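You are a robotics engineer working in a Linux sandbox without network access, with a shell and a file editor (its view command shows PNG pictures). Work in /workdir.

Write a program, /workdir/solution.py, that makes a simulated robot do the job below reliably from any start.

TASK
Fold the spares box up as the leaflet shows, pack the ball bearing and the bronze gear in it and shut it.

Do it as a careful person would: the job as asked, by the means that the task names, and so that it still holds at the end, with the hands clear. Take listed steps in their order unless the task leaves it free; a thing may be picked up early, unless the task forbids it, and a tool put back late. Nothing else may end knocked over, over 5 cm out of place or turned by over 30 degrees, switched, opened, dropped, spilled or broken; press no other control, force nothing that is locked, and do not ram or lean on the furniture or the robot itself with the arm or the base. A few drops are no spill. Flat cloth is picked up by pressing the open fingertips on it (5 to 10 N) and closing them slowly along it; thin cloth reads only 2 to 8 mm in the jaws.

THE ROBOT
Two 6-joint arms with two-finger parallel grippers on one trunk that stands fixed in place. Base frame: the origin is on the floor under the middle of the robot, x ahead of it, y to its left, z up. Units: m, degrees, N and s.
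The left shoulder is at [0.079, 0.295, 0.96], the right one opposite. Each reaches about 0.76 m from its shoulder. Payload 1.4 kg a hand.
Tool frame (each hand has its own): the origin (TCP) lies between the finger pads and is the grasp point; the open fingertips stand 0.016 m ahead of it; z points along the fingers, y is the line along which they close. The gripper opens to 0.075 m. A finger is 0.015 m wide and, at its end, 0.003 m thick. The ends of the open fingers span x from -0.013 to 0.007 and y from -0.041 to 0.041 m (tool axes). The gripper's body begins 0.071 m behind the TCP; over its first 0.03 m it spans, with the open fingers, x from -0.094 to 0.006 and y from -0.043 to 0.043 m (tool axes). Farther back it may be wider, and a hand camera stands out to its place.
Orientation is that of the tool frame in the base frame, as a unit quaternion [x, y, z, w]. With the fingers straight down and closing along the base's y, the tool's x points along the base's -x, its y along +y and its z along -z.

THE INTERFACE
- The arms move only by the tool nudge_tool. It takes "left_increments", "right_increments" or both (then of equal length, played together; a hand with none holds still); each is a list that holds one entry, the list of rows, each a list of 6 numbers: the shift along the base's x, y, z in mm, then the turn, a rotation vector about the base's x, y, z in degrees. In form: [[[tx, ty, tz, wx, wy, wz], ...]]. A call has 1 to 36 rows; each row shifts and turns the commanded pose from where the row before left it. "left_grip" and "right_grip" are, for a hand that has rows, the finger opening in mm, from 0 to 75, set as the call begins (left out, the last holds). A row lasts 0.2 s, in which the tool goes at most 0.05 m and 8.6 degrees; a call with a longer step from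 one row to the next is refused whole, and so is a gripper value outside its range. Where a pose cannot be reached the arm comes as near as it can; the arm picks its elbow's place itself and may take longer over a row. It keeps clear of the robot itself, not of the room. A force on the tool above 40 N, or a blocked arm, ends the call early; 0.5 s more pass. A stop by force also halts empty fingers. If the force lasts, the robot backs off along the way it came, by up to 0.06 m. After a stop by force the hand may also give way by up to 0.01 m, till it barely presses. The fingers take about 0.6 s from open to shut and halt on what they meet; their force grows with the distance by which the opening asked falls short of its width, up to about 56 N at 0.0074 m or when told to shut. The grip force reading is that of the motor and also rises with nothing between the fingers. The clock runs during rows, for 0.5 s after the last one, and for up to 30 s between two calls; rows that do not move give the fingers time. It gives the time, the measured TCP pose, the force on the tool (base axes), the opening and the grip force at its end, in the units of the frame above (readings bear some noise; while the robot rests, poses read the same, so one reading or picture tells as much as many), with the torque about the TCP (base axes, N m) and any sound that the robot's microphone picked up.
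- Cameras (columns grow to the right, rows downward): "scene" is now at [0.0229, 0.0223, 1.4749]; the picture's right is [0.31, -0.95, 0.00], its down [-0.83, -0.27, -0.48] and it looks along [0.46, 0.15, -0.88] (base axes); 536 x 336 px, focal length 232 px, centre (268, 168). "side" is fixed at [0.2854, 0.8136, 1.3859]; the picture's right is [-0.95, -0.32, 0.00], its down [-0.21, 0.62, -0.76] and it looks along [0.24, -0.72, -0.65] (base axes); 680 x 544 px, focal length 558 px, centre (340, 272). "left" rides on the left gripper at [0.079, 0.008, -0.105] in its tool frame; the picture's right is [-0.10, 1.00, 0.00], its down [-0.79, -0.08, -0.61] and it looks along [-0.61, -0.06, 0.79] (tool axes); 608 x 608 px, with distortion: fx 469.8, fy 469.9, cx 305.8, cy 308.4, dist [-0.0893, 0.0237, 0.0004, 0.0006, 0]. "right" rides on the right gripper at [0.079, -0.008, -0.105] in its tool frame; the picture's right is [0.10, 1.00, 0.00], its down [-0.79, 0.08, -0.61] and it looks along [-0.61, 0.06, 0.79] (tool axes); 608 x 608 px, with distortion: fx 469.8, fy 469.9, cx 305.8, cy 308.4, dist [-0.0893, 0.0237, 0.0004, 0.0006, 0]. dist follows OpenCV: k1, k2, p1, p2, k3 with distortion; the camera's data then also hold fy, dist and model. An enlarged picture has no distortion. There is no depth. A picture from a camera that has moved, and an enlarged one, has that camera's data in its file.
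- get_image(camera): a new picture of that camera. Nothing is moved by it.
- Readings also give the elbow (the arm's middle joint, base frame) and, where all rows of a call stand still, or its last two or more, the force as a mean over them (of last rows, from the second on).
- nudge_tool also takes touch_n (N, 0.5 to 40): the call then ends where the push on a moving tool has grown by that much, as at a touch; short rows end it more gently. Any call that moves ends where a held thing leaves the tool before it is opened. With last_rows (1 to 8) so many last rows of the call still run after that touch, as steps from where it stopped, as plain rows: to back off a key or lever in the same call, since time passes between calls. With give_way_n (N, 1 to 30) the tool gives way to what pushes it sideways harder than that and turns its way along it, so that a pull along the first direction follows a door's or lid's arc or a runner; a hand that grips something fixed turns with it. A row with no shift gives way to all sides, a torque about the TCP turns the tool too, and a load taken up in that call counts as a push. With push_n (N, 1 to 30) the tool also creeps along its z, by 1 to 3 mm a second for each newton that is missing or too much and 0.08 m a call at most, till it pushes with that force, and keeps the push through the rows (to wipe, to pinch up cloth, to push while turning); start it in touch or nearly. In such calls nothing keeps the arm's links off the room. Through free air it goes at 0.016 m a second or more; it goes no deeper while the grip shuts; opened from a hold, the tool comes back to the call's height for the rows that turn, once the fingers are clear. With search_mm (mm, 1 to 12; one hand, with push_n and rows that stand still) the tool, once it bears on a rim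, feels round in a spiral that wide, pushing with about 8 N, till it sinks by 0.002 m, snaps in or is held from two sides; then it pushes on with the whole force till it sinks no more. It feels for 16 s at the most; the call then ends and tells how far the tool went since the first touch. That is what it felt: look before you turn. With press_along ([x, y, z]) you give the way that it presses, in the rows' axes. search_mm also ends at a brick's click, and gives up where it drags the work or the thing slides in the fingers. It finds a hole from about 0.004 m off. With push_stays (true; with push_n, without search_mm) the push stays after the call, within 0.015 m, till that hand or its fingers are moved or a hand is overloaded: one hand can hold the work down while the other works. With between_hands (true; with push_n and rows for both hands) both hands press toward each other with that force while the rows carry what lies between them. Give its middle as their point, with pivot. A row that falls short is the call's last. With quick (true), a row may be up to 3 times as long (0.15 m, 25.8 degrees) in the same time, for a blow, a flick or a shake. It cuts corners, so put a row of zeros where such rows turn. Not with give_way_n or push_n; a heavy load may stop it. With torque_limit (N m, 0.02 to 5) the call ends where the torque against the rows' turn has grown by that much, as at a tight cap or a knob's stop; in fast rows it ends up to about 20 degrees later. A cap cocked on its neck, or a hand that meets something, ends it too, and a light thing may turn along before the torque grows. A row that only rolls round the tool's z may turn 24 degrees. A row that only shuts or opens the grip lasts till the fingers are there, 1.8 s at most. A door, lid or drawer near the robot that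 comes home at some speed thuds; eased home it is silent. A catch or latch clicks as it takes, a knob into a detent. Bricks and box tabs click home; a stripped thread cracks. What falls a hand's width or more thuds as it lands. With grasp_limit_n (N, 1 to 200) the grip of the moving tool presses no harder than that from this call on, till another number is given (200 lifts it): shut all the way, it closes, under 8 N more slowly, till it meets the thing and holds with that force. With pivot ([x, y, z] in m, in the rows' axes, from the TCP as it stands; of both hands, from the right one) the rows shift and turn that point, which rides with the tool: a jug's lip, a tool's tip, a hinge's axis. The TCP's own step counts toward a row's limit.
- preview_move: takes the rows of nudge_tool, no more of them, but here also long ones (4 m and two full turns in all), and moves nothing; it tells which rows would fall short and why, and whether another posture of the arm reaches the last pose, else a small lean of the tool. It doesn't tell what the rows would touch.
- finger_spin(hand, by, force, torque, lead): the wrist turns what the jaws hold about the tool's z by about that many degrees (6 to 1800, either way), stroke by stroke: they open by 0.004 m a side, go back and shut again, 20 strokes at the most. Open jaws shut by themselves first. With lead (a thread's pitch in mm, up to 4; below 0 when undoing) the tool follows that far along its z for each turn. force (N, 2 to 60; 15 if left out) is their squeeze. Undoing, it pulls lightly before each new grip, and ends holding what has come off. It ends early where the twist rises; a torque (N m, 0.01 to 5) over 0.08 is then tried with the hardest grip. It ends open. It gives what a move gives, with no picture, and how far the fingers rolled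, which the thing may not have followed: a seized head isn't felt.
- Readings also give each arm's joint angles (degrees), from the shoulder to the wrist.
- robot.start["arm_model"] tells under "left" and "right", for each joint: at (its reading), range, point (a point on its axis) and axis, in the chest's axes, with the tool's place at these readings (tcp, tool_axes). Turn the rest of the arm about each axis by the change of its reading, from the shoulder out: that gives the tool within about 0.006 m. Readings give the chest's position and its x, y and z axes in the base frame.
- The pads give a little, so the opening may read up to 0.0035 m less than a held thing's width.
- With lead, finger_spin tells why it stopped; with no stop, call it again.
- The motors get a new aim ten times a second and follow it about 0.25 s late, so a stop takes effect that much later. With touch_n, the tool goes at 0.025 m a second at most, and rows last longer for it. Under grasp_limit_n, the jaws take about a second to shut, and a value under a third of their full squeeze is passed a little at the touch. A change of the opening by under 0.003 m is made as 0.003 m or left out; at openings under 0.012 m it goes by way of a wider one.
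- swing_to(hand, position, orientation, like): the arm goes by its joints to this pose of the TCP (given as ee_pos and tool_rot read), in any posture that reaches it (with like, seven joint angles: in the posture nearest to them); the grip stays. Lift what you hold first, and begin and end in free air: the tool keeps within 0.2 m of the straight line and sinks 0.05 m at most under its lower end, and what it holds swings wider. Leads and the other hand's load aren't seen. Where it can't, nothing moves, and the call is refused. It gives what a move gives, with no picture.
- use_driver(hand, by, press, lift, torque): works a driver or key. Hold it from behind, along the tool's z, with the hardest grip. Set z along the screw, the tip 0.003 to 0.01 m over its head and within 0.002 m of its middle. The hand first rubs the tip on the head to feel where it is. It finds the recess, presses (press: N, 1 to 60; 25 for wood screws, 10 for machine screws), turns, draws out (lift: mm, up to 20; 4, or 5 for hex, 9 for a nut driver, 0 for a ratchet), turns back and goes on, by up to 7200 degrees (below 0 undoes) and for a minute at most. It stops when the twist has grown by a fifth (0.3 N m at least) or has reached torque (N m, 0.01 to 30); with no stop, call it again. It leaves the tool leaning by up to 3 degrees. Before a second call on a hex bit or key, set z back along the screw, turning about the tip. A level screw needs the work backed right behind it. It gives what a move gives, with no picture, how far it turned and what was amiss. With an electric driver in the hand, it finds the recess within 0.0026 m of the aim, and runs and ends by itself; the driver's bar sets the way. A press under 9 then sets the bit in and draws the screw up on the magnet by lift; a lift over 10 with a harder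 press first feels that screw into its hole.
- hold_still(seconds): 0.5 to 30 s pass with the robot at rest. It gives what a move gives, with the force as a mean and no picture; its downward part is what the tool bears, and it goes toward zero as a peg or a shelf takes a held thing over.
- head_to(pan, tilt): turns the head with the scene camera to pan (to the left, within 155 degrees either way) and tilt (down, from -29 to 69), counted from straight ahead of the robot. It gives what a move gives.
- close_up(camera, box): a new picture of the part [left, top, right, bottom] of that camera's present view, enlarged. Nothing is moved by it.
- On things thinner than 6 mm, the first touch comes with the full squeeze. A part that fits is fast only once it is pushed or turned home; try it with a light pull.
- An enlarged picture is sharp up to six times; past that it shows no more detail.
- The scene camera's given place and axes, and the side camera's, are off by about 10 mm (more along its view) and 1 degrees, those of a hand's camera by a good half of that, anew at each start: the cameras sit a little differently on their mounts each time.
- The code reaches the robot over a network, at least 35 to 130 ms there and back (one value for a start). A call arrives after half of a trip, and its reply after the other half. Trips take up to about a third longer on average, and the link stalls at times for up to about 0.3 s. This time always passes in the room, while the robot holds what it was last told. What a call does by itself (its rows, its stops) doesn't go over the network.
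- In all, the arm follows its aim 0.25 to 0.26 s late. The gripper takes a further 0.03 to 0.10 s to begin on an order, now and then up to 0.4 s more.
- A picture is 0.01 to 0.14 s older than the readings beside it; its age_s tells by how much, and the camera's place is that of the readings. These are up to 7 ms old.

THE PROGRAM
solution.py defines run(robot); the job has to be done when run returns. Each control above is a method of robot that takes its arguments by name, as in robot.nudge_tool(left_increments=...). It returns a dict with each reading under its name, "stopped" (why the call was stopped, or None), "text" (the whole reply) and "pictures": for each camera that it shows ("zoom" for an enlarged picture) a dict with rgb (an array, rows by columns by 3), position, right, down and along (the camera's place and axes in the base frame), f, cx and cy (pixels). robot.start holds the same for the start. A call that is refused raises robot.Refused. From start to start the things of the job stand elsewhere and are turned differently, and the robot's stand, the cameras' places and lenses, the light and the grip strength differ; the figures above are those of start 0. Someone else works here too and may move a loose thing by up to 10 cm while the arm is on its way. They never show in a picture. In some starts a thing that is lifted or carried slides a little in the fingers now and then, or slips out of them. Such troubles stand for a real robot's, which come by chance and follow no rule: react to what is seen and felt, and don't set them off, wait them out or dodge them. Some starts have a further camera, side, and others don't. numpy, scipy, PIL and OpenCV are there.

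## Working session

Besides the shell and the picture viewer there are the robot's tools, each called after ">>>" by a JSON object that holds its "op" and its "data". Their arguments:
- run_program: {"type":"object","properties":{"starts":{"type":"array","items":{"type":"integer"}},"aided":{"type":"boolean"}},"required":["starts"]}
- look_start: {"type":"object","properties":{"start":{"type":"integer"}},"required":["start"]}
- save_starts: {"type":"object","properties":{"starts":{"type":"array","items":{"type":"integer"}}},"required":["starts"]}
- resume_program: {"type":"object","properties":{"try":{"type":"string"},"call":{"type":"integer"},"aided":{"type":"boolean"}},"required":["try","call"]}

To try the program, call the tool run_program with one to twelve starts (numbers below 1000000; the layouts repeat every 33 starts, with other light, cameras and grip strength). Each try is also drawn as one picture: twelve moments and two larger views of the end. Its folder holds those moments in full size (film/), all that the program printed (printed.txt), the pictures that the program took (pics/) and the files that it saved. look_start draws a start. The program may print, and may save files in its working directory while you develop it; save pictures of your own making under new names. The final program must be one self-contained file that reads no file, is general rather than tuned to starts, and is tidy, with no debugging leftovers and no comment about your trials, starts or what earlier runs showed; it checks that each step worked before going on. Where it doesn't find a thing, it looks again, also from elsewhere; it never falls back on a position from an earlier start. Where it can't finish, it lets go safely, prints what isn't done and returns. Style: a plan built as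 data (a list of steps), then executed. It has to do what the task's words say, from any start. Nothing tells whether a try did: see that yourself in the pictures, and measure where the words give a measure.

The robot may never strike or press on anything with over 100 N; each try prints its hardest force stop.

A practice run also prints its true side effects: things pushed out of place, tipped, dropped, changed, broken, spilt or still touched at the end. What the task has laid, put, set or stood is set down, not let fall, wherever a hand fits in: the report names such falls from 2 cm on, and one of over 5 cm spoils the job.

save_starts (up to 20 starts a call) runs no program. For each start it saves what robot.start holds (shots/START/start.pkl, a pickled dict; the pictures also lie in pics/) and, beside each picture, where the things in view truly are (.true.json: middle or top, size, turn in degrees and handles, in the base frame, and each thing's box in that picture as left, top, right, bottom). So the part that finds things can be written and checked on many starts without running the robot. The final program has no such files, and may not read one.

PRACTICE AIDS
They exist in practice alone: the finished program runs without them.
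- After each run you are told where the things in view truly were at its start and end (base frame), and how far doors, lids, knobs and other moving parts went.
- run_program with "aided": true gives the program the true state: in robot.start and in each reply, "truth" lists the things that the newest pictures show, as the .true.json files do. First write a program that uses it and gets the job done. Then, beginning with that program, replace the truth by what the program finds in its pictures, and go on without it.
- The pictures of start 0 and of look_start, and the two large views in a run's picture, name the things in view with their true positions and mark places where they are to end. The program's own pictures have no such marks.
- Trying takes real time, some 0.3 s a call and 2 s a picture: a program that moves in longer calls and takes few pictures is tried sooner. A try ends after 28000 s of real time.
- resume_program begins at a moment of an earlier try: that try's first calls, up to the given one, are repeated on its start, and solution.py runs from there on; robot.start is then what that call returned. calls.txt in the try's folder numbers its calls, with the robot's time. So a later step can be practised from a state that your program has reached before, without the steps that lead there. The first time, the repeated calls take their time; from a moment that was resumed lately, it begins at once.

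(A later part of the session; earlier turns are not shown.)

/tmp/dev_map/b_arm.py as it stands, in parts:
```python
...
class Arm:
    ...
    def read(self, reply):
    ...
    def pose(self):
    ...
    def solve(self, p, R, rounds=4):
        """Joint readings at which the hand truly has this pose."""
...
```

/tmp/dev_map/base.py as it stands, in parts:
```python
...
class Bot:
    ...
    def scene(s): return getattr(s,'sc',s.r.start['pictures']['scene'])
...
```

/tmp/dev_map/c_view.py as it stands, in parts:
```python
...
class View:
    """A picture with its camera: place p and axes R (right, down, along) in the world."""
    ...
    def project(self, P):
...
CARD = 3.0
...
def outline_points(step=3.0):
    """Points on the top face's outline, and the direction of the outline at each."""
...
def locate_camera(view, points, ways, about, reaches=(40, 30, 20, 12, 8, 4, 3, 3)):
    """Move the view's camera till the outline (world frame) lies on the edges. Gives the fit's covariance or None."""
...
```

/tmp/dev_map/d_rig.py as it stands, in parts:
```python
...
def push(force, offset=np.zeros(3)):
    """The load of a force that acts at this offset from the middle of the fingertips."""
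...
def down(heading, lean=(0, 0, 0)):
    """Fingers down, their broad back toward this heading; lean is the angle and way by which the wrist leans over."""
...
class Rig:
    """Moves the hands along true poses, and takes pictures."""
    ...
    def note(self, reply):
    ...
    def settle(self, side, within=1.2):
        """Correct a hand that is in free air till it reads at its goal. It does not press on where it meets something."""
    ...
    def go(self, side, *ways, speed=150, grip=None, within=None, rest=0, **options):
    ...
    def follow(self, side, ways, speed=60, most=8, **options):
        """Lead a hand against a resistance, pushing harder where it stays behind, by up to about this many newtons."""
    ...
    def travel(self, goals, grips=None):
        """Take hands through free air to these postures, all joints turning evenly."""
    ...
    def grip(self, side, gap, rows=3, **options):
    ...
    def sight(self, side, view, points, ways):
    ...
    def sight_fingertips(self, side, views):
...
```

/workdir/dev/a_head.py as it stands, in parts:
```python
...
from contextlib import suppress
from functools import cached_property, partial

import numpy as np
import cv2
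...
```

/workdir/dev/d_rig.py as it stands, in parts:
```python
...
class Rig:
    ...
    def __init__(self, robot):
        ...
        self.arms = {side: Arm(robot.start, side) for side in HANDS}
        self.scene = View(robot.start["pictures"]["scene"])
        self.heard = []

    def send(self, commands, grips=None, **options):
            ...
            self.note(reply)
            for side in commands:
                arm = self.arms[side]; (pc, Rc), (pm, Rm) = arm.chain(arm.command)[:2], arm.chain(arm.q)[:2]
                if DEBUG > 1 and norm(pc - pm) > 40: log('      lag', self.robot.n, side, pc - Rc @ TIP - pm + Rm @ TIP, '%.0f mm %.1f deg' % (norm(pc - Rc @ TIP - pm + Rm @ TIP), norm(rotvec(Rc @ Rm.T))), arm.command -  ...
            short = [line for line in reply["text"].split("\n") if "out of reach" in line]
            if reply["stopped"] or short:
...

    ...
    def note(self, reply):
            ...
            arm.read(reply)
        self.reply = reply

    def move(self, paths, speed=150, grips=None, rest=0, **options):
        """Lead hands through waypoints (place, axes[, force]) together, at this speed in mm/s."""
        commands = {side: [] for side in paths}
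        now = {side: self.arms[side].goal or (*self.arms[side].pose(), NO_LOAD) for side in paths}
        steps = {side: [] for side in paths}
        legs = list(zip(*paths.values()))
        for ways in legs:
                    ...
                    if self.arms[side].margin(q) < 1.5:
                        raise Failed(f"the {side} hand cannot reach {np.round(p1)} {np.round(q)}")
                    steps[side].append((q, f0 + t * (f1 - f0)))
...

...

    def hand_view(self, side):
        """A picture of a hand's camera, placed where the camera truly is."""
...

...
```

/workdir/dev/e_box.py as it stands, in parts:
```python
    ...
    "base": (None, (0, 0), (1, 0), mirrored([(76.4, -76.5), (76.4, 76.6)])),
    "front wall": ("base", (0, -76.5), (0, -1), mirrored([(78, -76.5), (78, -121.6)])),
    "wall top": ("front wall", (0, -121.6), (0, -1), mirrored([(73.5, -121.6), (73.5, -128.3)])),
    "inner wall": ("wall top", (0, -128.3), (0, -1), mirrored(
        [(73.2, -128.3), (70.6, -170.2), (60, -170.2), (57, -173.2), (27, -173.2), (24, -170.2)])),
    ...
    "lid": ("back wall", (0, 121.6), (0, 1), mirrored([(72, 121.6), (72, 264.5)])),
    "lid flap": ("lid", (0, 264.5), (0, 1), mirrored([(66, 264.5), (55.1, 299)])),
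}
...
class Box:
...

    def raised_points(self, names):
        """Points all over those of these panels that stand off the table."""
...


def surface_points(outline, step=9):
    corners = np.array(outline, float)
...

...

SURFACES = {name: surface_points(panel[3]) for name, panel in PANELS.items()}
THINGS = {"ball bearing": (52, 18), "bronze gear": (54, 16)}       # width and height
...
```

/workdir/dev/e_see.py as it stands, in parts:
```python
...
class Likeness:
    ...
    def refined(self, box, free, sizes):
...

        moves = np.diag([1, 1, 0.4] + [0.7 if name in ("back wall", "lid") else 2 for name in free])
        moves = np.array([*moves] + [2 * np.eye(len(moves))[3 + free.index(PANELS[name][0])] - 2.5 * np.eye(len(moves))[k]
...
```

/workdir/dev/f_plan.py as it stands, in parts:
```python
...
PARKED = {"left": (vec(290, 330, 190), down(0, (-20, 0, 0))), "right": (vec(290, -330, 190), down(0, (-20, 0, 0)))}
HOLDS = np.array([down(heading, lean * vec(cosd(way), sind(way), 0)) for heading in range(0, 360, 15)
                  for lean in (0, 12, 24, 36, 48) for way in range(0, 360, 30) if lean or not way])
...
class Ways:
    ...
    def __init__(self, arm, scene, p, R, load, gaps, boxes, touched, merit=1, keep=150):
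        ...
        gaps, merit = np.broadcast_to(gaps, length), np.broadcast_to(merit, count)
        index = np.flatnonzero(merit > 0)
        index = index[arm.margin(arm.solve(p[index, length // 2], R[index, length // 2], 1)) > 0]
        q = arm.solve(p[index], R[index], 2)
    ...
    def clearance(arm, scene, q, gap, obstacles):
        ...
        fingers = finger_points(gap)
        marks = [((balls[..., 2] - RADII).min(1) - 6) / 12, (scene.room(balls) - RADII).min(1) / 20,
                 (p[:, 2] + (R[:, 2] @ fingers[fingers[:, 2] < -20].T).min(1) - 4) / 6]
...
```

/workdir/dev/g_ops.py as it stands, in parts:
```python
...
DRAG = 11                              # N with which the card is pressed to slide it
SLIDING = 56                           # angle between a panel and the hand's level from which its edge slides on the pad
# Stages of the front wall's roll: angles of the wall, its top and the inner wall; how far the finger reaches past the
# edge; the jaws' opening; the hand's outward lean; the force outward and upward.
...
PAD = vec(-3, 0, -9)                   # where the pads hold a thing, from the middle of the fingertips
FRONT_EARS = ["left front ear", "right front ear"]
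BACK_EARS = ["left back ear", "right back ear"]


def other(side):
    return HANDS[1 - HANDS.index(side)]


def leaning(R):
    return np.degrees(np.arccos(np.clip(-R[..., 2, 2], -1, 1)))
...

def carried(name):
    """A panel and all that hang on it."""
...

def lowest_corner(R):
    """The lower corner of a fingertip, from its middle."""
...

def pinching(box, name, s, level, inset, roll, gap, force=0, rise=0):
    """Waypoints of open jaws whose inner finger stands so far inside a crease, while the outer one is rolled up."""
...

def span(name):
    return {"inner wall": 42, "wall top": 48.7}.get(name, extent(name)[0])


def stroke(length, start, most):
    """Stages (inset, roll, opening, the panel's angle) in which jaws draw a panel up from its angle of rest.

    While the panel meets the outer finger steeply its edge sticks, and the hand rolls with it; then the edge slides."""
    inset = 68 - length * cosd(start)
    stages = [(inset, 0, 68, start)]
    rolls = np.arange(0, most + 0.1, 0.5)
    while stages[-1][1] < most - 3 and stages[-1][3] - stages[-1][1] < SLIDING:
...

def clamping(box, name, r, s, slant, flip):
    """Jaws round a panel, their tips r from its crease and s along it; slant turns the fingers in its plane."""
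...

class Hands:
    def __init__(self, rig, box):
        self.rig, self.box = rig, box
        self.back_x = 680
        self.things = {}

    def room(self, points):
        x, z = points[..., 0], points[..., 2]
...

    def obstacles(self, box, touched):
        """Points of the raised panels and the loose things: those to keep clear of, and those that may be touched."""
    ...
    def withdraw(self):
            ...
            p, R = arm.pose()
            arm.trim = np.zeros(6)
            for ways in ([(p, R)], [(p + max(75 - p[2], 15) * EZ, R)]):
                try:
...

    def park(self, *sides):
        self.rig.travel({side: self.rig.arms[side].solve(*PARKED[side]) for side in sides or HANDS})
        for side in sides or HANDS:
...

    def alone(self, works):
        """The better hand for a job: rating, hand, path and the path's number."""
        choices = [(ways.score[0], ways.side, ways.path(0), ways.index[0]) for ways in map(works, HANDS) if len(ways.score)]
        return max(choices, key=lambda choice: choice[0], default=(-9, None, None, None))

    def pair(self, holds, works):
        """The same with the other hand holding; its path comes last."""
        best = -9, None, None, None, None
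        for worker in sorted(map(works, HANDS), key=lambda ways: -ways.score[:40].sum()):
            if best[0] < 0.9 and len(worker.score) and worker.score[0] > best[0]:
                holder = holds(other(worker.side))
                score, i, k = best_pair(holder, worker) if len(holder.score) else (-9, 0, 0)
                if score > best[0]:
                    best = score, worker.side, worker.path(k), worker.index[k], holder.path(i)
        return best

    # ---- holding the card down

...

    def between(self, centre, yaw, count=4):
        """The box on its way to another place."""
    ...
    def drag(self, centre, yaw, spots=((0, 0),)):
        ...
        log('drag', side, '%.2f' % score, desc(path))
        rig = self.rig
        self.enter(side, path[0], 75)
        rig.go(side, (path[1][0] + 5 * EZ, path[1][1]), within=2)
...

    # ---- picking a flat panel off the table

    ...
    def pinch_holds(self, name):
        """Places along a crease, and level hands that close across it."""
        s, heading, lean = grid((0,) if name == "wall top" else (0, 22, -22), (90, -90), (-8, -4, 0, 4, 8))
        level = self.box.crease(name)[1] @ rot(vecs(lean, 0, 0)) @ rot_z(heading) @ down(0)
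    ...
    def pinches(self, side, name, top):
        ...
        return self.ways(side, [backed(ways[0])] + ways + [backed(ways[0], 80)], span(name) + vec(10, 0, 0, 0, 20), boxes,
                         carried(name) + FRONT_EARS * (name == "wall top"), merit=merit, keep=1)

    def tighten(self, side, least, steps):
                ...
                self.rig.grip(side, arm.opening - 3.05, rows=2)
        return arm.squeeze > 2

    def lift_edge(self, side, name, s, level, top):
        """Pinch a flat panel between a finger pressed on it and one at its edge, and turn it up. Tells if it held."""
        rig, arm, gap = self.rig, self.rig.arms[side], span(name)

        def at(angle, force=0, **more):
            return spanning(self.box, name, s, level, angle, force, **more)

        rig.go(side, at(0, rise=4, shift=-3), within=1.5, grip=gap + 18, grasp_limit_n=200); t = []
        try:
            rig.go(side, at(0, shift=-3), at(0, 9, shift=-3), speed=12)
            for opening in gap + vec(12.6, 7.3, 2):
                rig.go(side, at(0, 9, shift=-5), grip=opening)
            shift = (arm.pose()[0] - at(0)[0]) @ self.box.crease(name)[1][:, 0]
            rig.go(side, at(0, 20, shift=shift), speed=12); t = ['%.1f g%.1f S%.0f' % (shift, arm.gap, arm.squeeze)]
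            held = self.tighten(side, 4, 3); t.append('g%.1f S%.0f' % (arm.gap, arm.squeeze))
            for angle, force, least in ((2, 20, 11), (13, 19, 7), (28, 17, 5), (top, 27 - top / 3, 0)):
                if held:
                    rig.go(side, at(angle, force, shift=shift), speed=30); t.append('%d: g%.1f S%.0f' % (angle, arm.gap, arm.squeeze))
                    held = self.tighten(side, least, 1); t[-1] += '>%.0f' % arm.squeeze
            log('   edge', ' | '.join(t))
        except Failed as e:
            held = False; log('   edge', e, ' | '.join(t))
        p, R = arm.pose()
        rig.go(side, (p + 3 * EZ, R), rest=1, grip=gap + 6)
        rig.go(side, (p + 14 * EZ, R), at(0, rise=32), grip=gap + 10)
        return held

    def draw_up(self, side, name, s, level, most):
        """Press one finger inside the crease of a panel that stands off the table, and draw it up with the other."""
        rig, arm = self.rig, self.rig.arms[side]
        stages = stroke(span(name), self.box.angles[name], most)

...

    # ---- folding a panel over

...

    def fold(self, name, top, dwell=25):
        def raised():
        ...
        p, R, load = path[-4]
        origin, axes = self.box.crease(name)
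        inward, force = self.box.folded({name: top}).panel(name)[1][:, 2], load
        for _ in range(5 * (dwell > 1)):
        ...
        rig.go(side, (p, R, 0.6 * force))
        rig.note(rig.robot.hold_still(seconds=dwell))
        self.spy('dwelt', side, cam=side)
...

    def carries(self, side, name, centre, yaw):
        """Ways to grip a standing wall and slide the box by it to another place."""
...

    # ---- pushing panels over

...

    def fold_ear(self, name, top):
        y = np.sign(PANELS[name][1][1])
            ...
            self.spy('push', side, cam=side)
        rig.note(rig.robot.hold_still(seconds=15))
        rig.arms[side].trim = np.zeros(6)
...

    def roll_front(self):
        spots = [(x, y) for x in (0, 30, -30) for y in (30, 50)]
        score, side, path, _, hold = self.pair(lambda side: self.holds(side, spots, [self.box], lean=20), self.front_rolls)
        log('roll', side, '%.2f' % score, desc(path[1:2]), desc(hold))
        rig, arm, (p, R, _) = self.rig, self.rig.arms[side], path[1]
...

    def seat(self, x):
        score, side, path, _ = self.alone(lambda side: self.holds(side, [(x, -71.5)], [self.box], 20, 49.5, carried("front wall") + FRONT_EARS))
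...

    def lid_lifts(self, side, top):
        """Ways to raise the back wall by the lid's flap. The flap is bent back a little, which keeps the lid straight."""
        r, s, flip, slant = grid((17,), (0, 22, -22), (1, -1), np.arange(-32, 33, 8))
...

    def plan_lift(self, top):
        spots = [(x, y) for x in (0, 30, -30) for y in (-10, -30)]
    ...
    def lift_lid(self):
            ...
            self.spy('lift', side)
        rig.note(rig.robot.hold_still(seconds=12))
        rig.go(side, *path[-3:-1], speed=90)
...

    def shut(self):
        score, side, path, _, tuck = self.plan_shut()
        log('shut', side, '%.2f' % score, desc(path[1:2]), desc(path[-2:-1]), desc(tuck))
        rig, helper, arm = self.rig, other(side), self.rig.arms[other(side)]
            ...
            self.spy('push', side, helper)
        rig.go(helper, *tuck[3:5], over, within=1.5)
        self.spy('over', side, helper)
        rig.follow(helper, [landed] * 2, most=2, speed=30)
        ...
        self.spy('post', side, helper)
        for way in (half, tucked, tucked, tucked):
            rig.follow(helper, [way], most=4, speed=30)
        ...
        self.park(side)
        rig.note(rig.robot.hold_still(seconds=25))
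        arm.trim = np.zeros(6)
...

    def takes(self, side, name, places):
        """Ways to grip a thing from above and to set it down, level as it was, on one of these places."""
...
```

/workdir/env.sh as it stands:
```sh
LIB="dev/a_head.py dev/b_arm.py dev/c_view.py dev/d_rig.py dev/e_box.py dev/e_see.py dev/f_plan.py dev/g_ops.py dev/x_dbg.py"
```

View /tmp/m.png

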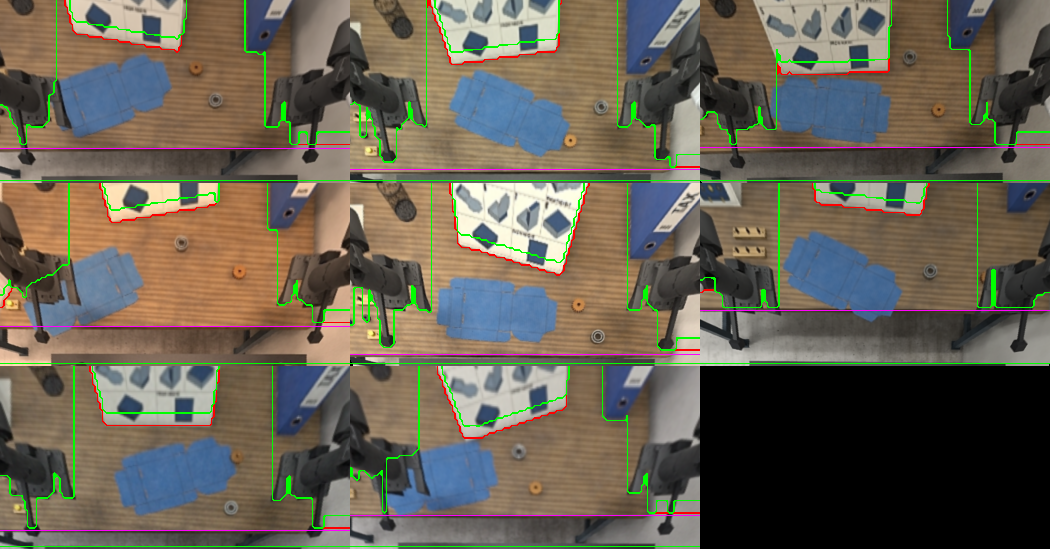

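```bash
cd /workdir; python3 - <<'E'
import re
# ---- rig
s=open('dev/d_rig.py').read()
s=s[:s.index("            for side in commands:\n                arm = self.arms[side]; (pc")]+s[s.index("            short = [line"):]
s=s.replace('''        self.scene = View(robot.start["pictures"]["scene"])
        self.heard = []
''','''        self.scene = None
        self.reply = robot.start
        self.clicks = 0
''')
s=s.replace('''        self.reply = reply

    def move''','''        self.reply = reply
        self.clicks += sum(line.count("click") for line in reply["text"].split("\\n") if "heard" in line)

    def wait(self, seconds):
        self.note(self.robot.hold_still(seconds=seconds))

    def move''')
s=s.replace(' {np.round(p1)} {np.round(q)}")',' {np.round(p1)}")')
s=s.replace('''    def hand_view(self, side):''','''    def turn_head(self, pan):
        self.note(self.robot.head_to(pan=pan, tilt=60))
        self.scene = View(self.robot.get_image(camera="scene")["pictures"]["scene"])

    def scene_view(self, low=None, high=None):
        """A picture from the head, placed where the camera truly is: the whole, or enlarged on a part of the room."""
        if low is None:
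            view = View(self.robot.get_image(camera="scene")["pictures"]["scene"])
        else:
            size = vec(*self.scene.rgb.shape[1::-1])
            pixels = self.scene.project(np.array(list(product(*zip(low, high)))))
            part = np.r_[np.clip(pixels.min(0), 0, size - 30), np.clip(pixels.max(0), 30, size)]
            view = View(self.robot.close_up(camera="scene", box=part.astype(int).tolist())["pictures"]["zoom"])
        view.p, view.R = self.scene.p, self.scene.R
        return view

    def hand_view(self, side):''')
open('dev/d_rig.py','w').write(s)
s=open('dev/a_head.py').read()
s=s.replace("from functools import cached_property, partial\n","from functools import cached_property, partial\nfrom itertools import islice, product\n")
open('dev/a_head.py','w').write(s)
# ---- box
s=open('dev/e_box.py').read()
old=s[s.index("    def raised_points"):s.index("def surface_points")]
new='''    def points(self, names=PANELS):
        """Points all over these panels."""
        return np.concatenate([np.zeros((0, 3))] + [SURFACES[name] @ self.frames[name][0].T + self.frames[name][1] for name in names])

    def raised_points(self, names):
        points = self.points(names)
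        return points[points[:, 2] > 2 * CARD]

    def edge_height(self, name):
        origin, axes = self.panel(name)
        return (origin + axes @ vec(span(name), 0, -CARD / 2))[2]

    def toward(self, other, share, turned_share=None):
        """The box part of the way to where another lies, and to how it is folded."""
        turn = wrap(other.yaw - self.yaw) * (share if turned_share is None else turned_share)
        return Box(self.centre + share * (other.centre - self.centre), self.yaw + turn,
                   {name: angle + share * (other.angles[name] - angle) for name, angle in self.angles.items()})


'''
s=s.replace(old,new)
s=s.replace('''SURFACES = {''','''def span(name):
    """A panel's length, without the tabs of the inner wall."""
    return 42 if name == "inner wall" else extent(name)[0]


def carried(name):
    """A panel and all that hang on it."""
    return [name] + [panel for child in PANELS if PANELS[child][0] == name for panel in carried(child)]


SURFACES = {''')
open('dev/e_box.py','w').write(s)
# ---- planner
s=open('dev/f_plan.py').read()
s=s.replace('''HOLDS = np''','''AWAY = {"left": (vec(240, 430, 190), down(25, (-20, 0, 0))), "right": (vec(240, -430, 190), down(-25, (-20, 0, 0)))}
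HOLDS = np''')
s=s.replace('''        index = np.flatnonzero(merit > 0)
''','''        on_table = np.where((load[..., 2] < -5) & (p[..., 2] < 12), p[..., 0], np.inf).min(1)
        merit = np.minimum(merit, (on_table - scene.table.front - 4) / 10)
        index = np.flatnonzero(merit > 0)
''')
s=s.replace("scene.room(balls)","scene.table.room(balls)")
open('dev/f_plan.py','w').write(s)

# ---- operations
s=open('dev/g_ops.py').read()
def cut(a,b,new=''):
    global s
    i=s.index(a); j=s.index(b,i); s=s[:i]+new+s[j:]
def rep(a,b):
    global s
    assert a in s,a
    s=s.replace(a,b)
cut('def carried(name):','def lowest_corner')
cut('def span(name):','def stroke')
s=re.sub(r"\n *(self\.spy|log)\(.*","",s)
rep('''BACK_EARS = ["left back ear", "right back ear"]
''','''BACK_EARS = ["left back ear", "right back ear"]

# How a job is to be done: its rating, the working hand, that hand's path and the path's number, the other hand's path.
Choice = namedtuple("Choice", "score side path number second", defaults=(-9, None, None, None, None))
''')
cut('class Hands:','    def obstacles','''class Hands:
    """What the hands can do with the box and the loose things. Each job has a method that plans it and one that does it."""

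    def __init__(self, rig):
        self.rig, self.box, self.table, self.things = rig, None, None, {}

''')
rep('''    def park(self, *sides):
        self.rig.travel({side: self.rig.arms[side].solve(*PARKED[side]) for side in sides or HANDS})''','''    def park(self, *sides, poses=PARKED):
        self.rig.travel({side: self.rig.arms[side].solve(*poses[side]) for side in sides or HANDS})''')
cut('    def alone(self','    # ---- holding the card down','''    def alone(self, works):
        """The better hand for a job."""
        return best_of(Choice(ways.score[0], ways.side, ways.path(0), ways.index[0]) for ways in map(works, HANDS) if len(ways.score))

    def pair(self, holds, works):
        """The same, with the other hand holding."""
        best = Choice()
        for worker in sorted(map(works, HANDS), key=lambda ways: -ways.score[:40].sum()):
            if best.score < 0.9 and len(worker.score) and worker.score[0] > best.score:
                holder = holds(other(worker.side))
                score, i, k = best_pair(holder, worker) if len(holder.score) else (-9, 0, 0)
                if score > best.score:
                    best = Choice(score, worker.side, worker.path(k), worker.index[k], holder.path(i))
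        return best

''')
rep('''def leaning(R):''','''def best_of(choices, enough=np.inf):
    best = Choice()
    for choice in choices:
        best = max(best, choice, key=lambda choice: choice.score)
        if best.score >= enough:
            break
    return best


def leaning(R):''')
cut('    def between(self','    # ---- picking a flat panel','''    # ---- sliding the box

    def drags(self, side, boxes):
        """Ways to press the open fingers on the card and slide it through these places."""
        spots = [(0, y, CARD) for y in (0, 190) if y == 0 or self.box.edge_height("lid") < 4]
        spot, heading, lean = grid(range(len(spots)), np.arange(0, 360, 15), np.arange(-30, 31, 10))
        level = rot_z(heading) @ rot(vecs(0, lean, 0)) @ down(0)
        places = np.array(spots)[spot.astype(int)] - lowest_corner(level)
        ways = [(box.centre + places @ rot_z(box.yaw).T, rot_z(box.yaw) @ level) for box in boxes]
        slide = 0.33 * (ways[-1][0] - ways[0][0]) / (norm(ways[-1][0] - ways[0][0]) + 15)[:, None]
        pressed = [(p, R, push(DRAG * (slide * (k > 0) - EZ), lowest_corner(R))) for k, (p, R) in enumerate(ways)]
        support = [(p[:, 0] - 38 * np.abs(R[:, 0, 1]) - self.table.front - 5) / 15 for p, R in ways]
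        return self.ways(side, [backed(ways[0])] + pressed + [backed(ways[-1])], 75, boxes[:1] + boxes + boxes[-1:], (),
                         merit=np.min(support + [1.25 - np.abs(lean) / 80 - spot / 10], 0), keep=1)

    def carries(self, side, name, boxes):
        """Ways to grip a standing wall and slide the box by it through these places."""
        r, s, flip, slant = grid((span(name) * 0.45,), (0, 25, -25), (1, -1), np.arange(-32, 33, 8))
        ways = [clamping(box, name, r, s, slant, flip) for box in boxes]
        ways = [backed(ways[0]), ways[0]] + [(*way, push(-2 * EZ)) for way in ways[1:]] + [backed(ways[-1])]
        return self.ways(side, ways, [34] + [3] * len(boxes) + [26], boxes[:1] + boxes + boxes[-1:], carried(name),
                         merit=1.25 - np.abs(s) / 200 - np.abs(slant) / 120, keep=1)

    def latched(self):
        return self.box.angles["front wall"] > 80

    def plan_slide(self, goal):
        boxes = [self.box.toward(goal, share) for share in np.linspace(0, 1, 4)]
        if self.latched():
            return best_of(self.alone(lambda side: self.carries(side, name, boxes)) for name in SIDES)
        return self.alone(lambda side: self.drags(side, boxes))

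    def slide(self, choice):
        rig, side, path = self.rig, choice.side, choice.path
        if self.latched():
            self.enter(side, path[0], 34)
            rig.go(side, path[1], within=1.5)
            rig.grip(side, 0, grasp_limit_n=200)
            rig.go(side, *path[2:-1], speed=70)
            rig.grip(side, 26)
            rig.go(side, path[-1])
        else:
            self.enter(side, path[0], 75)
            rig.go(side, (path[1][0] + 7 * EZ, path[1][1]), within=2)
            rig.go(side, path[1][:2], path[1], speed=14)
            rig.go(side, *path[2:-1], speed=50)
            p, R = rig.arms[side].pose()
            rig.go(side, (p, R, push(-DRAG * EZ)), (p, R), (p + 8 * EZ, R), path[-1])
        self.park(side)

''')
rep('''FRONT_EARS = [''','''SIDES = ["right side", "left side"]
WINGS = ["right lid wing", "left lid wing"]
FRONT_EARS = [''')
rep('grid((0,) if name == "wall top" else (0, 22, -22),','grid((0, 22, -22),')
rep('carried(name) + FRONT_EARS * (name == "wall top")','carried(name)')
rep('''        return arm.squeeze > 2

''','''        return arm.squeeze > 2

    def plan_pinch(self, name):
        """The more the hand can roll, the better. The choice's second part is that angle."""
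        def rolled(top):
            choice = self.alone(lambda side: self.pinches(side, name, top))
            return choice._replace(score=min(choice.score + 0.3 * (choice.score > 0.3), (top - 10) / 36), second=top)

        return best_of(map(rolled, (52, 44, 38, 33, 28, 24)), 0.8)

''')
cut('    def lift_edge(self','    # ---- folding a panel over','''    def lift_edge(self, side, name, s, level, top):
        """Pinch a flat panel between a finger pressed on it and one at its edge, and turn it up."""
        rig, arm, gap = self.rig, self.rig.arms[side], span(name)

        def at(angle, force=0, **more):
            return spanning(self.box, name, s, level, angle, force, **more)

        rig.go(side, at(0, rise=max(4, self.box.edge_height(name)), shift=-3), within=1.5, grip=gap + 18, grasp_limit_n=200)
        with suppress(Failed):
            rig.go(side, at(0, shift=-3), at(0, 9, shift=-3), speed=12)
            for opening in gap + vec(12.6, 7.3, 2):
                rig.go(side, at(0, 9, shift=-5), grip=opening)
            shift = (arm.pose()[0] - at(0)[0]) @ self.box.crease(name)[1][:, 0]
            rig.go(side, at(0, 20, shift=shift), speed=12)
            held = self.tighten(side, 4, 3)
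            for angle, force, least in ((2, 20, 11), (13, 19, 7), (28, 17, 5), (top, 27 - top / 3, 0)):
                if held:
                    rig.go(side, at(angle, force, shift=shift), speed=30)
                    held = self.tighten(side, least, 1)
        p, R = arm.pose()
        rig.go(side, (p + 3 * EZ, R), rest=1, grip=gap + 6)
        rig.go(side, (p + 14 * EZ, R), at(0, rise=32), grip=gap + 10)

    def pinch(self, name, choice):
        s, level = [part[choice.number] for part in self.pinch_holds(name)[:2]]
        self.enter(choice.side, choice.path[0], span(name) + 18)
        self.lift_edge(choice.side, name, s, level, choice.second)
        self.rig.go(choice.side, choice.path[-1])
        self.park(choice.side)

''')
cut('def pinching(','def stroke'); cut('def stroke','def clamping')
cut('SLIDING = ','# Stages of the front')
cut('    def fold(self, name','        rig = self.rig\n','''    def fold(self, name, top, dwell, choice):
        _, side, path, _, hold = choice
''')
rep('''        origin, axes = self.box.crease(name)
        inward, force''','''        inward, force''')
rep('rig.note(rig.robot.hold_still(seconds=dwell))','rig.wait(dwell)')
cut('    def carries(self, side, name, centre','    # ---- pushing panels over')
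rep('    # ---- pushing panels over','    # ---- the ears and the front wall')
cut('    def fold_ear(self','        rig = self.rig\n','''    def plan_ear(self, name):
        spots = [(x, -np.sign(PANELS[name][1][1]) * far) for x in (0, 40, -40) for far in (40, 100)]
        return self.pair(lambda side: self.holds(side, spots, [self.box]), lambda side: self.ear_sweeps(side, name, 145))

    def fold_ear(self, choice):
        _, side, path, _, hold = choice
''')
rep('rig.note(rig.robot.hold_still(seconds=15))','rig.wait(15)')
rep('''    def roll_front(self):
        spots = [(x, y) for x in (0, 30, -30) for y in (30, 50)]
        score, side, path, _, hold = self.pair(lambda side: self.holds(side, spots, [self.box], lean=20), self.front_rolls)
''','''    def plan_roll(self):
        spots = [(x, y) for x in (0, 30, -30) for y in (30, 50)]
        return self.pair(lambda side: self.holds(side, spots, [self.box], lean=20), self.front_rolls)

    def roll(self, choice):
        _, side, path, _, hold = choice
''')
cut('    def seat(self, x):','    def lid_lifts','''    def plan_seat(self, x):
        return self.alone(lambda side: self.holds(side, [(x, -71.5)], [self.box], 20, 49.5, carried("front wall") + FRONT_EARS))

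    def seat(self, choice):
        self.press(choice.side, choice.path)
        self.rig.wait(2)
        self.lift(choice.side, choice.path)

    # ---- the lid

''')
cut('    def plan_lift(self','        rig = self.rig\n','''    def plan_lift(self):
        """The higher the lid can be taken, the better."""
        def lifted(top):
            choice = self.pair(lambda side: self.holds(side, spots, [self.box]), lambda side: self.lid_lifts(side, top))
            return choice._replace(score=min(choice.score, (top - 44) / 30))

        spots = [(x, y) for x in (0, 30, -30) for y in (-10, -30, -45)]
        return best_of(map(lifted, (74, 66)), 0.73)

    def lift_lid(self, choice):
        _, side, path, _, hold = choice
''')
rep('rig.note(rig.robot.hold_still(seconds=12))','rig.wait(12)')
rep('''    def shut(self):
        score, side, path, _, tuck = self.plan_shut()
''','''    def shut(self, choice):
        _, side, path, _, tuck = choice
''')
rep('''        rig.go(helper, *tuck[3:5], over, within=1.5)
''','''        rig.arms[side].trim /= 3
        rig.go(side, sweep[-1])
        rig.go(helper, *tuck[3:5], over, within=1.5)
''')
cut('        for way in (half, tucked, tucked, tucked):','        arm.trim = np.zeros(6)\n        rig.follow(helper, [loosed]','''        rig.follow(helper, [half], most=4, speed=30)
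        for most in (4, 6, 8):
            rig.follow(helper, [tucked] * 3 + [lowered] * 3, most=most, speed=30)
            if arm.pose()[0][2] < lowered[0][2] + 7:
                break
            arm.trim = np.zeros(6)
        else:
            raise Failed("the lid's flap does not go in")
''')
rep('rig.note(rig.robot.hold_still(seconds=25))','rig.wait(25)')
s=s[:s.index('    def takes(self')]+'''    def takes(self, side, name, routes):
        """Ways to grip a thing from above, carry it level along one of these routes of its foot, and set it down."""
        width, routes = THINGS[name][0], np.array(routes)
        heading, lean, route, turn = grid(np.arange(-180, 180, 15), np.arange(-40, 41, 10), range(len(routes)), np.arange(-60, 61, 30))
        first, count = rot_z(heading) @ rot(vecs(0, lean, 0)) @ down(0), routes.shape[1]
        ways = []
        for k, share in enumerate(np.clip(np.linspace(-0.4, 1.4, count), 0, 1)):
            R = rot_z(share * turn) @ first
            ways.append((routes[route.astype(int), k] - (R @ PAD) * [1, 1, 0] + (3.2 - lowest_corner(R)[:, 2:]) * EZ, R))
        others = {other: place for other, place in self.things.items() if other != name}
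        obstacles = np.concatenate([self.box.raised_points(PANELS), [[0, 0, 0]]] + [place + thing_points(other) for other, place in others.items()])
        rooms = vec(*(passing(obstacles, feet, width) for feet in routes))
        ways = [(ways[0][0] + 60 * EZ, first)] + ways + [(ways[-1][0] + 60 * EZ, R)]
        return self.ways(side, ways, [75, 75] + [width] * (count - 2) + [width + 9] * 2, [self.box] * len(ways), [name], keep=1,
                         merit=np.minimum(1.3 - np.abs(lean) / 70 - np.abs(turn) / 300 - route / 30, rooms[route.astype(int)] / 3))

    def plan_take(self, name, routes):
        return self.alone(lambda side: self.takes(side, name, routes)) if routes else Choice()

    def take(self, name, sees, choice):
        """Move a thing. sees gives its place from a picture and a rectangle to search."""
        rig, side, arm = self.rig, choice.side, self.rig.arms[choice.side]
        hover, (p, R, _), raised, *carry, (end, level, _), away = choice.path
        width, place, weight = THINGS[name][0], self.things[name], push(3 * EZ)
        self.enter(side, hover, 75)
        rig.settle(side, within=2.5)
        found = sees(rig.hand_view(side), place - 45, place + 45)
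        if found is None or norm(found - place) > 22:
            raise Failed(f"the {name} is not where it was")
        p = p + found - place
        rig.go(side, (p + 24 * EZ, R), within=2)
        rig.go(side, (p, R), within=1.5)
        rig.grip(side, 0, rows=6, grasp_limit_n=200)
        if abs(arm.gap - width) > 8:
            raise Failed(f"the jaws have missed the {name}")
        try:
            rig.go(side, (raised[0] + found - place, raised[1], weight), within=3)
            for way in carry:
                rig.go(side, (*way[:2], weight), speed=110)
            rig.settle(side, within=2)
            rig.go(side, (end + 8 * EZ, level, weight), within=2)
        except Slipped:
            raise
        except Failed:
            (*end, _), level = arm.pose()
            end = vec(*end, p[2])
        rig.go(side, (end, level, weight), (end, level, push(-3 * EZ)), speed=20)
        rig.grip(side, width + 9)
        rig.go(side, (end + 20 * EZ, level), (end + away[0] - choice.path[-2][0], level))
        self.park(side)


'''
rep('''class Hands:''','''def passing(obstacles, feet, width):
    """How far a thing whose foot goes along these places keeps from what is not below it, once it has been lifted."""
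    way = np.concatenate([np.linspace(a, b, 12) for a, b in zip(feet[1:], feet[2:])])[:, None]
    return np.where(obstacles[:, 2] > way[..., 2] - 4, norm((obstacles - way)[..., :2]), 99).min() - width / 2


class Hands:''')
open('dev/g_ops.py','w').write(s)
E
cat > dev/h_job.py <<'E'
# ---------------------------------------------------------------- looking, and placing the work

# Poses from which a hand's camera sights the flat blank: shift along x and y, height, heading, lean along x and y.
SIGHTS = ((0, 0, 110, 20, -10, -10), (-20, 40, 70, 60, -10, -15), (10, -70, 80, -10, -15, 0), (-60, 0, 60, 90, 0, -15),
          (30, 0, 60, 90, -20, -20), (-40, -30, 60, -30, 0, 0), (-40, 0, 50, 30, 0, -10), (20, 30, 60, 10, -25, 10))
LATCHED = {"front wall": 89, "wall top": 92, "inner wall": 86} | dict.fromkeys(SIDES + FRONT_EARS, 89)
THINGS_ZONE = vec(200, -520, 0), vec(700, 60, 20)
# Where the box is best worked on: which point of its long axis, at which x, and pairs of its skew and that point's y.
Station = namedtuple("Station", "anchor x skews")
TRAY = Station(0, 400, ((25, 35), (-25, -35)))
LID = Station(193, 400, ((32, 40), (-32, -40)))
SHUT = Station(0, 415, ((-10, -40),))


class Bench(Hands):
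    """Keeps track of the box and the things by sight, and brings the box to where the hands can work on it."""

    def __init__(self, rig):
        super().__init__(rig)
        self.tints, self.station, self.agreement = None, None, 0

    def survey(self, pan):
        """Find the flat blank, the things and the free table, and correct the head camera by the blank's known shape."""
        rig, flat = self.rig, Box((0, 0), 0)
        self.park(poses=AWAY)
        rig.turn_head(pan)
        self.tints = np.nanpercentile(Overhead(rig.scene, (330, -350), (600, 400), 4).tint, (25, 94))
        self.box = self.searched(rig.scene, flat, range(0, 360, 6))
        if self.locate_head():
            self.find_things()
            self.table = Table(rig.scene, self.tints, self.box, self.things.values())
        self.park()

    def searched(self, view, box, yaws):
        return Likeness(Overhead(view, (130, -450), (850, 650), 4), self.tints, box).placed(box, yaws)

    def close_view(self, *boxes):
        corners = np.concatenate([corners_of(box) for box in boxes])
        view = self.rig.scene_view(corners.min(0) - [25, 35, 0], corners.max(0) + [0, 35, 0])
        shadow = view.p + (corners - view.p) * view.p[2] / (view.p[2] - corners[:, 2:])
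        return view, shadow.min(0) - 35, shadow.max(0) + 35

    def outline(self):
        points, ways = outline_points()
        return self.box.centre + points @ rot_z(self.box.yaw).T, ways @ rot_z(self.box.yaw).T

    def locate_head(self):
        """Take the head camera's height and tilt from the flat blank; its place over the table and its heading stay."""
        scene, (view, low, high) = self.rig.scene, self.close_view(self.box)
        self.box = Likeness(Overhead(view, low, high), self.tints, self.box).refined(self.box, [], (2, 1))
        if locate_camera(view, *self.outline(), (self.box.centre - view.p) @ view.R, (12, 8, 4, 3, 3, 3)) is None:
            return False
        turn = -rotvec(view.R @ scene.R.T)[2]
        box = Box(scene.p + rot_z(turn) @ (self.box.centre - view.p), self.box.yaw + turn)
        scene.p, scene.R = view.p, view.R = vec(*scene.p[:2], view.p[2]), rot_z(turn) @ view.R
        likeness = Likeness(Overhead(view, low, high), self.tints, box)
        self.box = likeness.refined(box, [], (1, 0.5, 0.5))
        return likeness.agreement(self.box) > 0.35

    def look(self, expected):
        """See where the box is and how it is folded, after a move that was to leave it as expected."""
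        old, touched = self.box, [name for name in PANELS if expected.angles[name] != self.box.angles[name]]
        starts = [Box(expected.centre, expected.yaw, old.toward(expected, share).angles) for share in (1, 0.5, 0)[:1 + 2 * bool(touched)]]
        for _ in range(3):
            view, low, high = self.close_view(*starts)
            coarse, fine = [Overhead(view, low, high, step) for step in (2, 1)]
            tints = np.nanpercentile(fine.tint, (25, 94))
            self.box, likeness = self.fitted(coarse, fine, tints, starts, touched)
            self.agreement = likeness.agreement(self.box)
            if self.agreement > 0.52:
                return
            whole = self.rig.scene_view()
            starts = [self.searched(whole, start, old.yaw + np.arange(-90, 91, 6)) for start in starts]
        raise Failed("the box cannot be made out")

    def fitted(self, coarse, fine, tints, starts, touched):
        def loose(box):
            return [name for name in PANELS if (name in touched or box.angles[name]) and not (latched and name in LATCHED)]

        fits = []
        for start in starts:
            likeness, latched = Likeness(coarse, tints, start, self.things.values()), start.angles["front wall"] > 80
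            box = max(start, likeness.placed(start, start.yaw + np.arange(-9, 10, 3)), key=likeness.score)
            for names in (touched, loose(box)):
                box = likeness.scanned(likeness.refined(box, [], (1, 0.5)), [name for name in loose(box) if name in names])
            box = likeness.refined(box, loose(box), (2, 1))
            fits.append((likeness.score(box) - 30 * len(fits), box, start))
        _, box, start = max(fits, key=lambda fit: fit[0])
        latched = box.angles["front wall"] > 80
        likeness, box = Likeness(fine, tints, start, self.things.values()), box.folded(LATCHED if latched else {})
        box = likeness.scanned(likeness.refined(box, loose(box), (1, 1, 0.5)), loose(box))
        return likeness.refined(box, loose(box), (1, 0.5, 0.5)), likeness

    def sees(self, name, view, low, high):
        return find_thing(view, name, np.nanpercentile(Overhead(view, low - 90, high + 90, 4).tint, (35, 94)), low, high)

    def find_things(self):
        """Look for both things where they were, round the box and all over the table, with the hands in two postures."""
        missing = list(THINGS)
        for poses in (AWAY, PARKED):
            self.park(poses=poses)
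            zones = [(self.box.centre - [130, 130, 0], self.box.centre + [130, 130, 20])] * (self.table is not None and self.latched())
            for low, high in [THINGS_ZONE, *zones, (vec(200, -60, 0), vec(700, 380, 20))]:
                view = self.rig.scene_view(low, high)
                for name in list(missing):
                    if (place := find_thing(view, name, self.tints, low, high)) is not None:
                        self.things[name] = place + CARD * EZ * self.inside(place, 70)
                        missing.remove(name)
                if not missing:
                    return self.park()
        self.park()
        raise Failed("the " + " and the ".join(missing) + " cannot be seen")

    def inside(self, place, within):
        return np.abs(rot_z(-self.box.yaw) @ (place - self.box.centre) - 3 * EY)[:2].max() < within

    def calibrate(self, poses):
        """Learn where the hands truly are from their cameras' pictures of the flat blank."""
        box, counts = self.box, {side: len(arm.sightings) for side, arm in self.rig.arms.items()}
        for (side, arm), way in zip(self.rig.arms.items(), (-1, 1)):
            axis = np.array([box.at("base", 0, y, 0) for y in range(-100, 201, 20)])
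            anchor, views = axis[norm(axis - vec(420, -20 * way, 0)).argmin()], []
            for x, y, z, heading, *lean in poses:
                R = down(way * heading, vec(lean[0], way * lean[1], 0))
                places = anchor + vec(x, way * y, z) + np.outer((0, 40, 80, 120), unit((arm.points[0] - anchor) * [1, 1, 0]))
                ways = self.ways(side, [(places, R)] * 3, 75, [box] * 3, (), merit=vec(1, 0.8, 0.6, 0.4))
                if len(ways.score) and ways.score[0] > 0.2:
                    self.enter(side, ways.path(0)[0], 75)
                    self.rig.settle(side)
                    views.append(self.rig.hand_view(side))
                    self.rig.sight(side, views[-1], *self.outline())
                    if len(views) >= 3 and arm.tips_seen is None:
                        self.rig.sight_fingertips(side, views)
                    arm.calibrate()
                    arm.goal = None
            self.park(side)
        self.look(box)
        if norm(corners_of(self.box) - corners_of(box)).max() > 3:
            for side, arm in self.rig.arms.items():
                del arm.sightings[counts[side]:]
                arm.calibrate()

    def calibrated(self, count):
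        return all(len(arm.sightings) >= count and arm.tips_seen for arm in self.rig.arms.values())

    def clearance(self, box):
        points = box.points()
        return min([self.table.room(points).min()] + [norm((points - place)[:, :2]).min() - 30
                                                      for place in self.things.values() if not self.inside(place, 70)])

    def places(self, station):
        """Free places for the box, the likeliest first, and none too like an earlier one."""
        way = np.sign(cosd(self.box.yaw))
        x, y, skew = grid(range(340, 541, 15), range(-105, 106, 35), np.arange(-75, 76, 12.5))
        yaw = 90 + way * (skew - 90)
        centres = vecs(x, way * y, 0) - station.anchor * rot_z(yaw)[..., 1]
        cost = (np.abs(x - station.x) / 30 + np.min([np.abs(skew - a) / 15 + np.abs(y - b) / 70 for a, b in station.skews], 0)
                + norm(centres - self.box.centre) / 400 + np.abs(wrap(yaw - self.box.yaw)) / 90)
        cost[centres[:, 0] < self.table.front + 72] = np.inf
        while np.isfinite(cost[k := cost.argmin()]):
            box = Box(centres[k], yaw[k], self.box.angles)
            cost[k] = np.inf
            if self.clearance(box) > 14:
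                cost += 2 * ((np.abs(x - x[k]) < 20) & (np.abs(y - y[k]) < 40) & (np.abs(skew - skew[k]) < 15))
                yield box

    def best_place(self, station, plan):
        """The place for the box at which a job rates best, with that rating."""
        here, best = self.box, (-9, self.box)
        try:
            for self.box in list(islice(self.places(station), 24)):
                best = max(best, (plan().score, self.box), key=lambda pair: pair[0])
                if best[0] > 0.85:
                    break
        finally:
            self.box = here
        return best

    def shift(self, target):
        """Slide the box to another place, in several goes if need be."""
        for _ in range(5):
            if norm(target.centre - self.box.centre) < 12 and abs(wrap(target.yaw - self.box.yaw)) < 5:
                return
            least = min(self.clearance(self.box), 12) - 3
            for shares in ((1, 1), (1, 0.5), (0.5, 0.5), (1, 0), (0.5, 0), (0, 1), (0, 0.5)):
                goal = self.box.toward(Box(target.centre, target.yaw, self.box.angles), *shares)
                if (norm(corners_of(goal) - corners_of(self.box)).max() > 10
                        and all(self.clearance(self.box.toward(goal, share)) > least for share in np.linspace(0.2, 1, 5))
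                        and (choice := self.plan_slide(goal)).score > 0.3):
                    break
            else:
                return
            packed = any(self.inside(place, 70) for place in self.things.values())
            self.attempt(self.slide, choice)
            self.look(goal)
            if packed:
                self.find_things()

    def attempt(self, act, *arguments):
        try:
            act(*arguments)
        except Failed as trouble:
            print("Trouble:", trouble)
            self.withdraw()

    def prepared(self, plan, station):
        """The way to do a job, after bringing the box to a better place for it if that is needed."""
        for _ in range(3):
            fresh, self.station = station is not self.station, station
            choice = Choice() if fresh else plan()
            if choice.score > 0.65:
                return choice
            score, target = self.best_place(station, plan)
            if score < choice.score + 0.15:
                return choice
            self.shift(target)
        return plan()

    def aside_routes(self, name):
        """Ways for a thing to the free table at the right, low over the flat blank."""
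        start, others = self.things[name], [place for other, place in self.things.items() if other != name]
        places = vecs(*grid(np.arange(max(self.table.front + 50, 290), 560, 20), (-430, -410, -390)), 0)
        free = [place for place in places[np.argsort(norm(places - vec(340, -450, 0)))]
                if self.table.room(place[None])[0] > 55 and all(norm(place - other) > 85 for other in others)]
        return [[start, start + 26 * EZ, (start + place) / 2 + 26 * EZ, place + 26 * EZ, place] for place in free[:7:3]]

    def packing_routes(self, name):
        """Ways for a thing into the box: low over the table, straight or along the lid, and up only to pass the wall."""
        start, box = self.things[name], self.box
        others = [place for other, place in self.things.items() if other != name]
        places = [box.at("base", x, y, CARD) for y in (2, 24, -20) for x in (30, -30)]
        near = box.centre + unit((start - box.centre) * [1, 1, 0]) * min(150, norm(start - box.centre))
        lanes = [((start + near) / 2, near)] + [(box.at("base", x, 290, 0), box.at("base", x, 40, 0)) for x in (128, -128)
                                                if (start - box.centre) @ rot_z(box.yaw)[:, 1] > 120]
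        low = 60 if norm(start - box.centre) < 150 else 26
        return [[start, start + low * EZ, far + low * EZ, near + low * EZ, near + 60 * EZ, place + 57 * EZ, place]
                for place in [place for place in places if all(norm(place - other) > 56.5 for other in others)][:2]
                for far, near in lanes if min(far[0], near[0]) > min(self.table.front + 15, start[0] - 1)]


# ---------------------------------------------------------------- the plan

# A move is planned, and then done with that plan; it is to leave some creases at these angles.
Move = namedtuple("Move", "plan act angles station", defaults=(None, None))
# A step is tried till it is done. move gives the next move from the moves so far; first are steps to see to before each.
Step = namedtuple("Step", "title done move tries needed first", defaults=(True, ()))


def build_plan(bench):
    def angle(name):
        return bench.box.angles[name]

    def unplanned(act):
        return Move(lambda: Choice(1), lambda _: act())

    def pinch(name, station):
        angles = {name: angle(name) + 8} | ({"wall top": 1, "front wall": 1} if name == "inner wall" else {})
        return Move(partial(bench.plan_pinch, name), partial(bench.pinch, name), angles, station)

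    def fold(name, top, dwell, rest, station):
        angles = dict.fromkeys(carried(name), -8) * 1 if False else {panel: -8 for panel in carried(name) if dwell > 1}
        return Move(partial(bench.plan_fold, name, top), partial(bench.fold, name, top, dwell), angles | {name: rest}, station)

    def fold_up(name, top, dwell, rest, least, station):
        """Pinch a flat panel till a finger fits under its edge, then fold it so far over that it springs back to rest."""
        def move(past):
            strokes = [move.act.func == bench.pinch for move in past]
            missed = bool(past) and not strokes[-1] and angle(name) < 28
            if missed or (angle(name) < 28 and bench.box.edge_height(name) < max(11.5 - 0.8 * sum(strokes), 8.5)):
                return pinch(name, station)
            return fold(name, top + 5 * (bool(past) and angle(name) > least - 14), dwell, rest, station)

        return Step(f"fold the {name}", lambda: angle(name) >= least, move, 10)

    def carry(name, routes, station):
        def act(choice):
            bench.attempt(bench.take, name, partial(bench.sees, name), choice)
            bench.find_things()

        return lambda past: Move(lambda: bench.plan_take(name, routes(name)), act, {}, station)

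    def both_sides():
        return min((bench.plan_pinch(name) for name in SIDES), key=lambda choice: choice.score)

    def recalibrate(_):
        bench.locate_head()
        bench.calibrate(SIGHTS[1:])

    def lid_jobs():
        lifted = bench.plan_lift()
        if lifted.score < 0.6:
            return lifted
        box, bench.box = bench.box, bench.box.folded({"back wall": 34})
        score, bench.box = bench.plan_shut().score, box
        return lifted._replace(score=min(lifted.score, max(score, 0.3)))

    ears = [Step(f"turn in the {name}", lambda name=name: angle(name) >= 78,
                 lambda past, name=name: Move(partial(bench.plan_ear, name), bench.fold_ear, {name: 90, PANELS[name][0]: 81}, TRAY), 4)
            for name in FRONT_EARS + BACK_EARS]
    upright = [Step(f"set the {name} upright", lambda name=name: angle(name) >= 85,
                    lambda past, name=name: fold(name, 97, 1, 89, TRAY), 2, False) for name in SIDES]
    inner = Step("bend the inner wall", lambda: bench.box.edge_height("inner wall") > 9, lambda past: pinch("inner wall", TRAY), 8)
    lift = Step("raise the back wall", lambda: angle("back wall") + angle("lid") / 2 >= 26,
                lambda past: Move(lid_jobs, bench.lift_lid, {"back wall": 34, "lid": 2}, SHUT), 4)
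    shut = {"back wall": 89, "lid": 92, "lid flap": 86} | dict.fromkeys(BACK_EARS + WINGS, 90)
    return [
        Step("find the box and the parts", lambda: bench.table is not None,
             lambda past: unplanned(lambda: bench.survey((0, 20, -15)[len(past)])), 3),
        Step("sight the blank with both hands", lambda: bench.calibrated(2),
             lambda past: unplanned(lambda: bench.calibrate(SIGHTS[3 * len(past) % 6:][:3])), 3),
        *[Step(f"put the {name} aside", lambda name=name: bench.things[name][1] < -375, carry(name, bench.aside_routes, None), 4)
          for name in THINGS],
        Step("sight the blank in the middle", lambda: bench.station is TRAY and bench.calibrated(7),
             lambda past: Move(both_sides, recalibrate, None, TRAY), 3),
        *[fold_up(name, 147, 25, 88, 85, TRAY) for name in SIDES],
        inner,
        *ears,
        Step("roll the front wall over the ears", bench.latched,
             lambda past: Move(bench.plan_roll, bench.roll, LATCHED, TRAY), 5, first=[*ears[:2], *upright, inner]),
        Step("press the tabs home", lambda: bench.rig.clicks >= 2,
             lambda past: Move(partial(bench.plan_seat, (0, 42, -42)[len(past)]), bench.seat, {}, TRAY), 3, False),
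        *[fold_up(name, 160, 22, 95, 86, LID) for name in WINGS],
        fold_up("lid flap", 110, 1, 60, 48, LID),
        lift,
        *[Step(f"pack the {name}", lambda name=name: bench.inside(bench.things[name], 41), carry(name, bench.packing_routes, SHUT), 5)
          for name in THINGS],
        Step("shut the lid", lambda: angle("back wall") > 80 and angle("back wall") + angle("lid") > 173 and angle("lid flap") > 50,
             lambda past: Move(bench.plan_shut, bench.shut, shut, SHUT), 4),
    ]


def execute(bench, step):
    """Try a step till it is seen to be done. Tells whether it is."""
    past = []
    while not step.done() and len(past) < step.tries:
        for earlier in step.first:
            execute(bench, earlier)
        move = step.move(past)
        past.append(move)
        choice = bench.prepared(move.plan, move.station) if move.station else move.plan()
        if choice.score > 0:
            bench.attempt(move.act, choice)
            if move.angles is not None:
                bench.look(bench.box.folded(move.angles))
        else:
            print("Trouble: no way was found to", step.title)
            break
    return step.done()


def run(robot):
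    bench = Bench(Rig(robot))
    plan = build_plan(bench)
    try:
        while plan and (execute(bench, plan[0]) or not plan[0].needed):
            del plan[0]
    except (Failed, robot.Refused) as trouble:
        print("Trouble:", trouble)
        with suppress(Failed, robot.Refused):
            bench.withdraw()
    print("Not done: " + "; ".join(step.title for step in plan) if plan else "The box is folded, packed and shut.")
E
sed -i 's/angles = dict.fromkeys(carried(name), -8) \* 1 if False else /angles = /' dev/h_job.py
echo 'LIB="dev/a_head.py dev/b_arm.py dev/c_view.py dev/d_rig.py dev/e_box.py dev/e_see.py dev/f_plan.py dev/g_ops.py dev/h_job.py"' > env.sh; . ./env.sh; ./mk.sh $LIB; wc solution.py; python3 -m pyflakes solution.py 2>&1 | head; grep -n "spy\|DEBUG\|log(" solution.py
```

```text
  2104  14101 109930 solution.py
python3.13: No module named pyflakes
913:        light = np.log(top.rgb.sum(-1) + 20)
```

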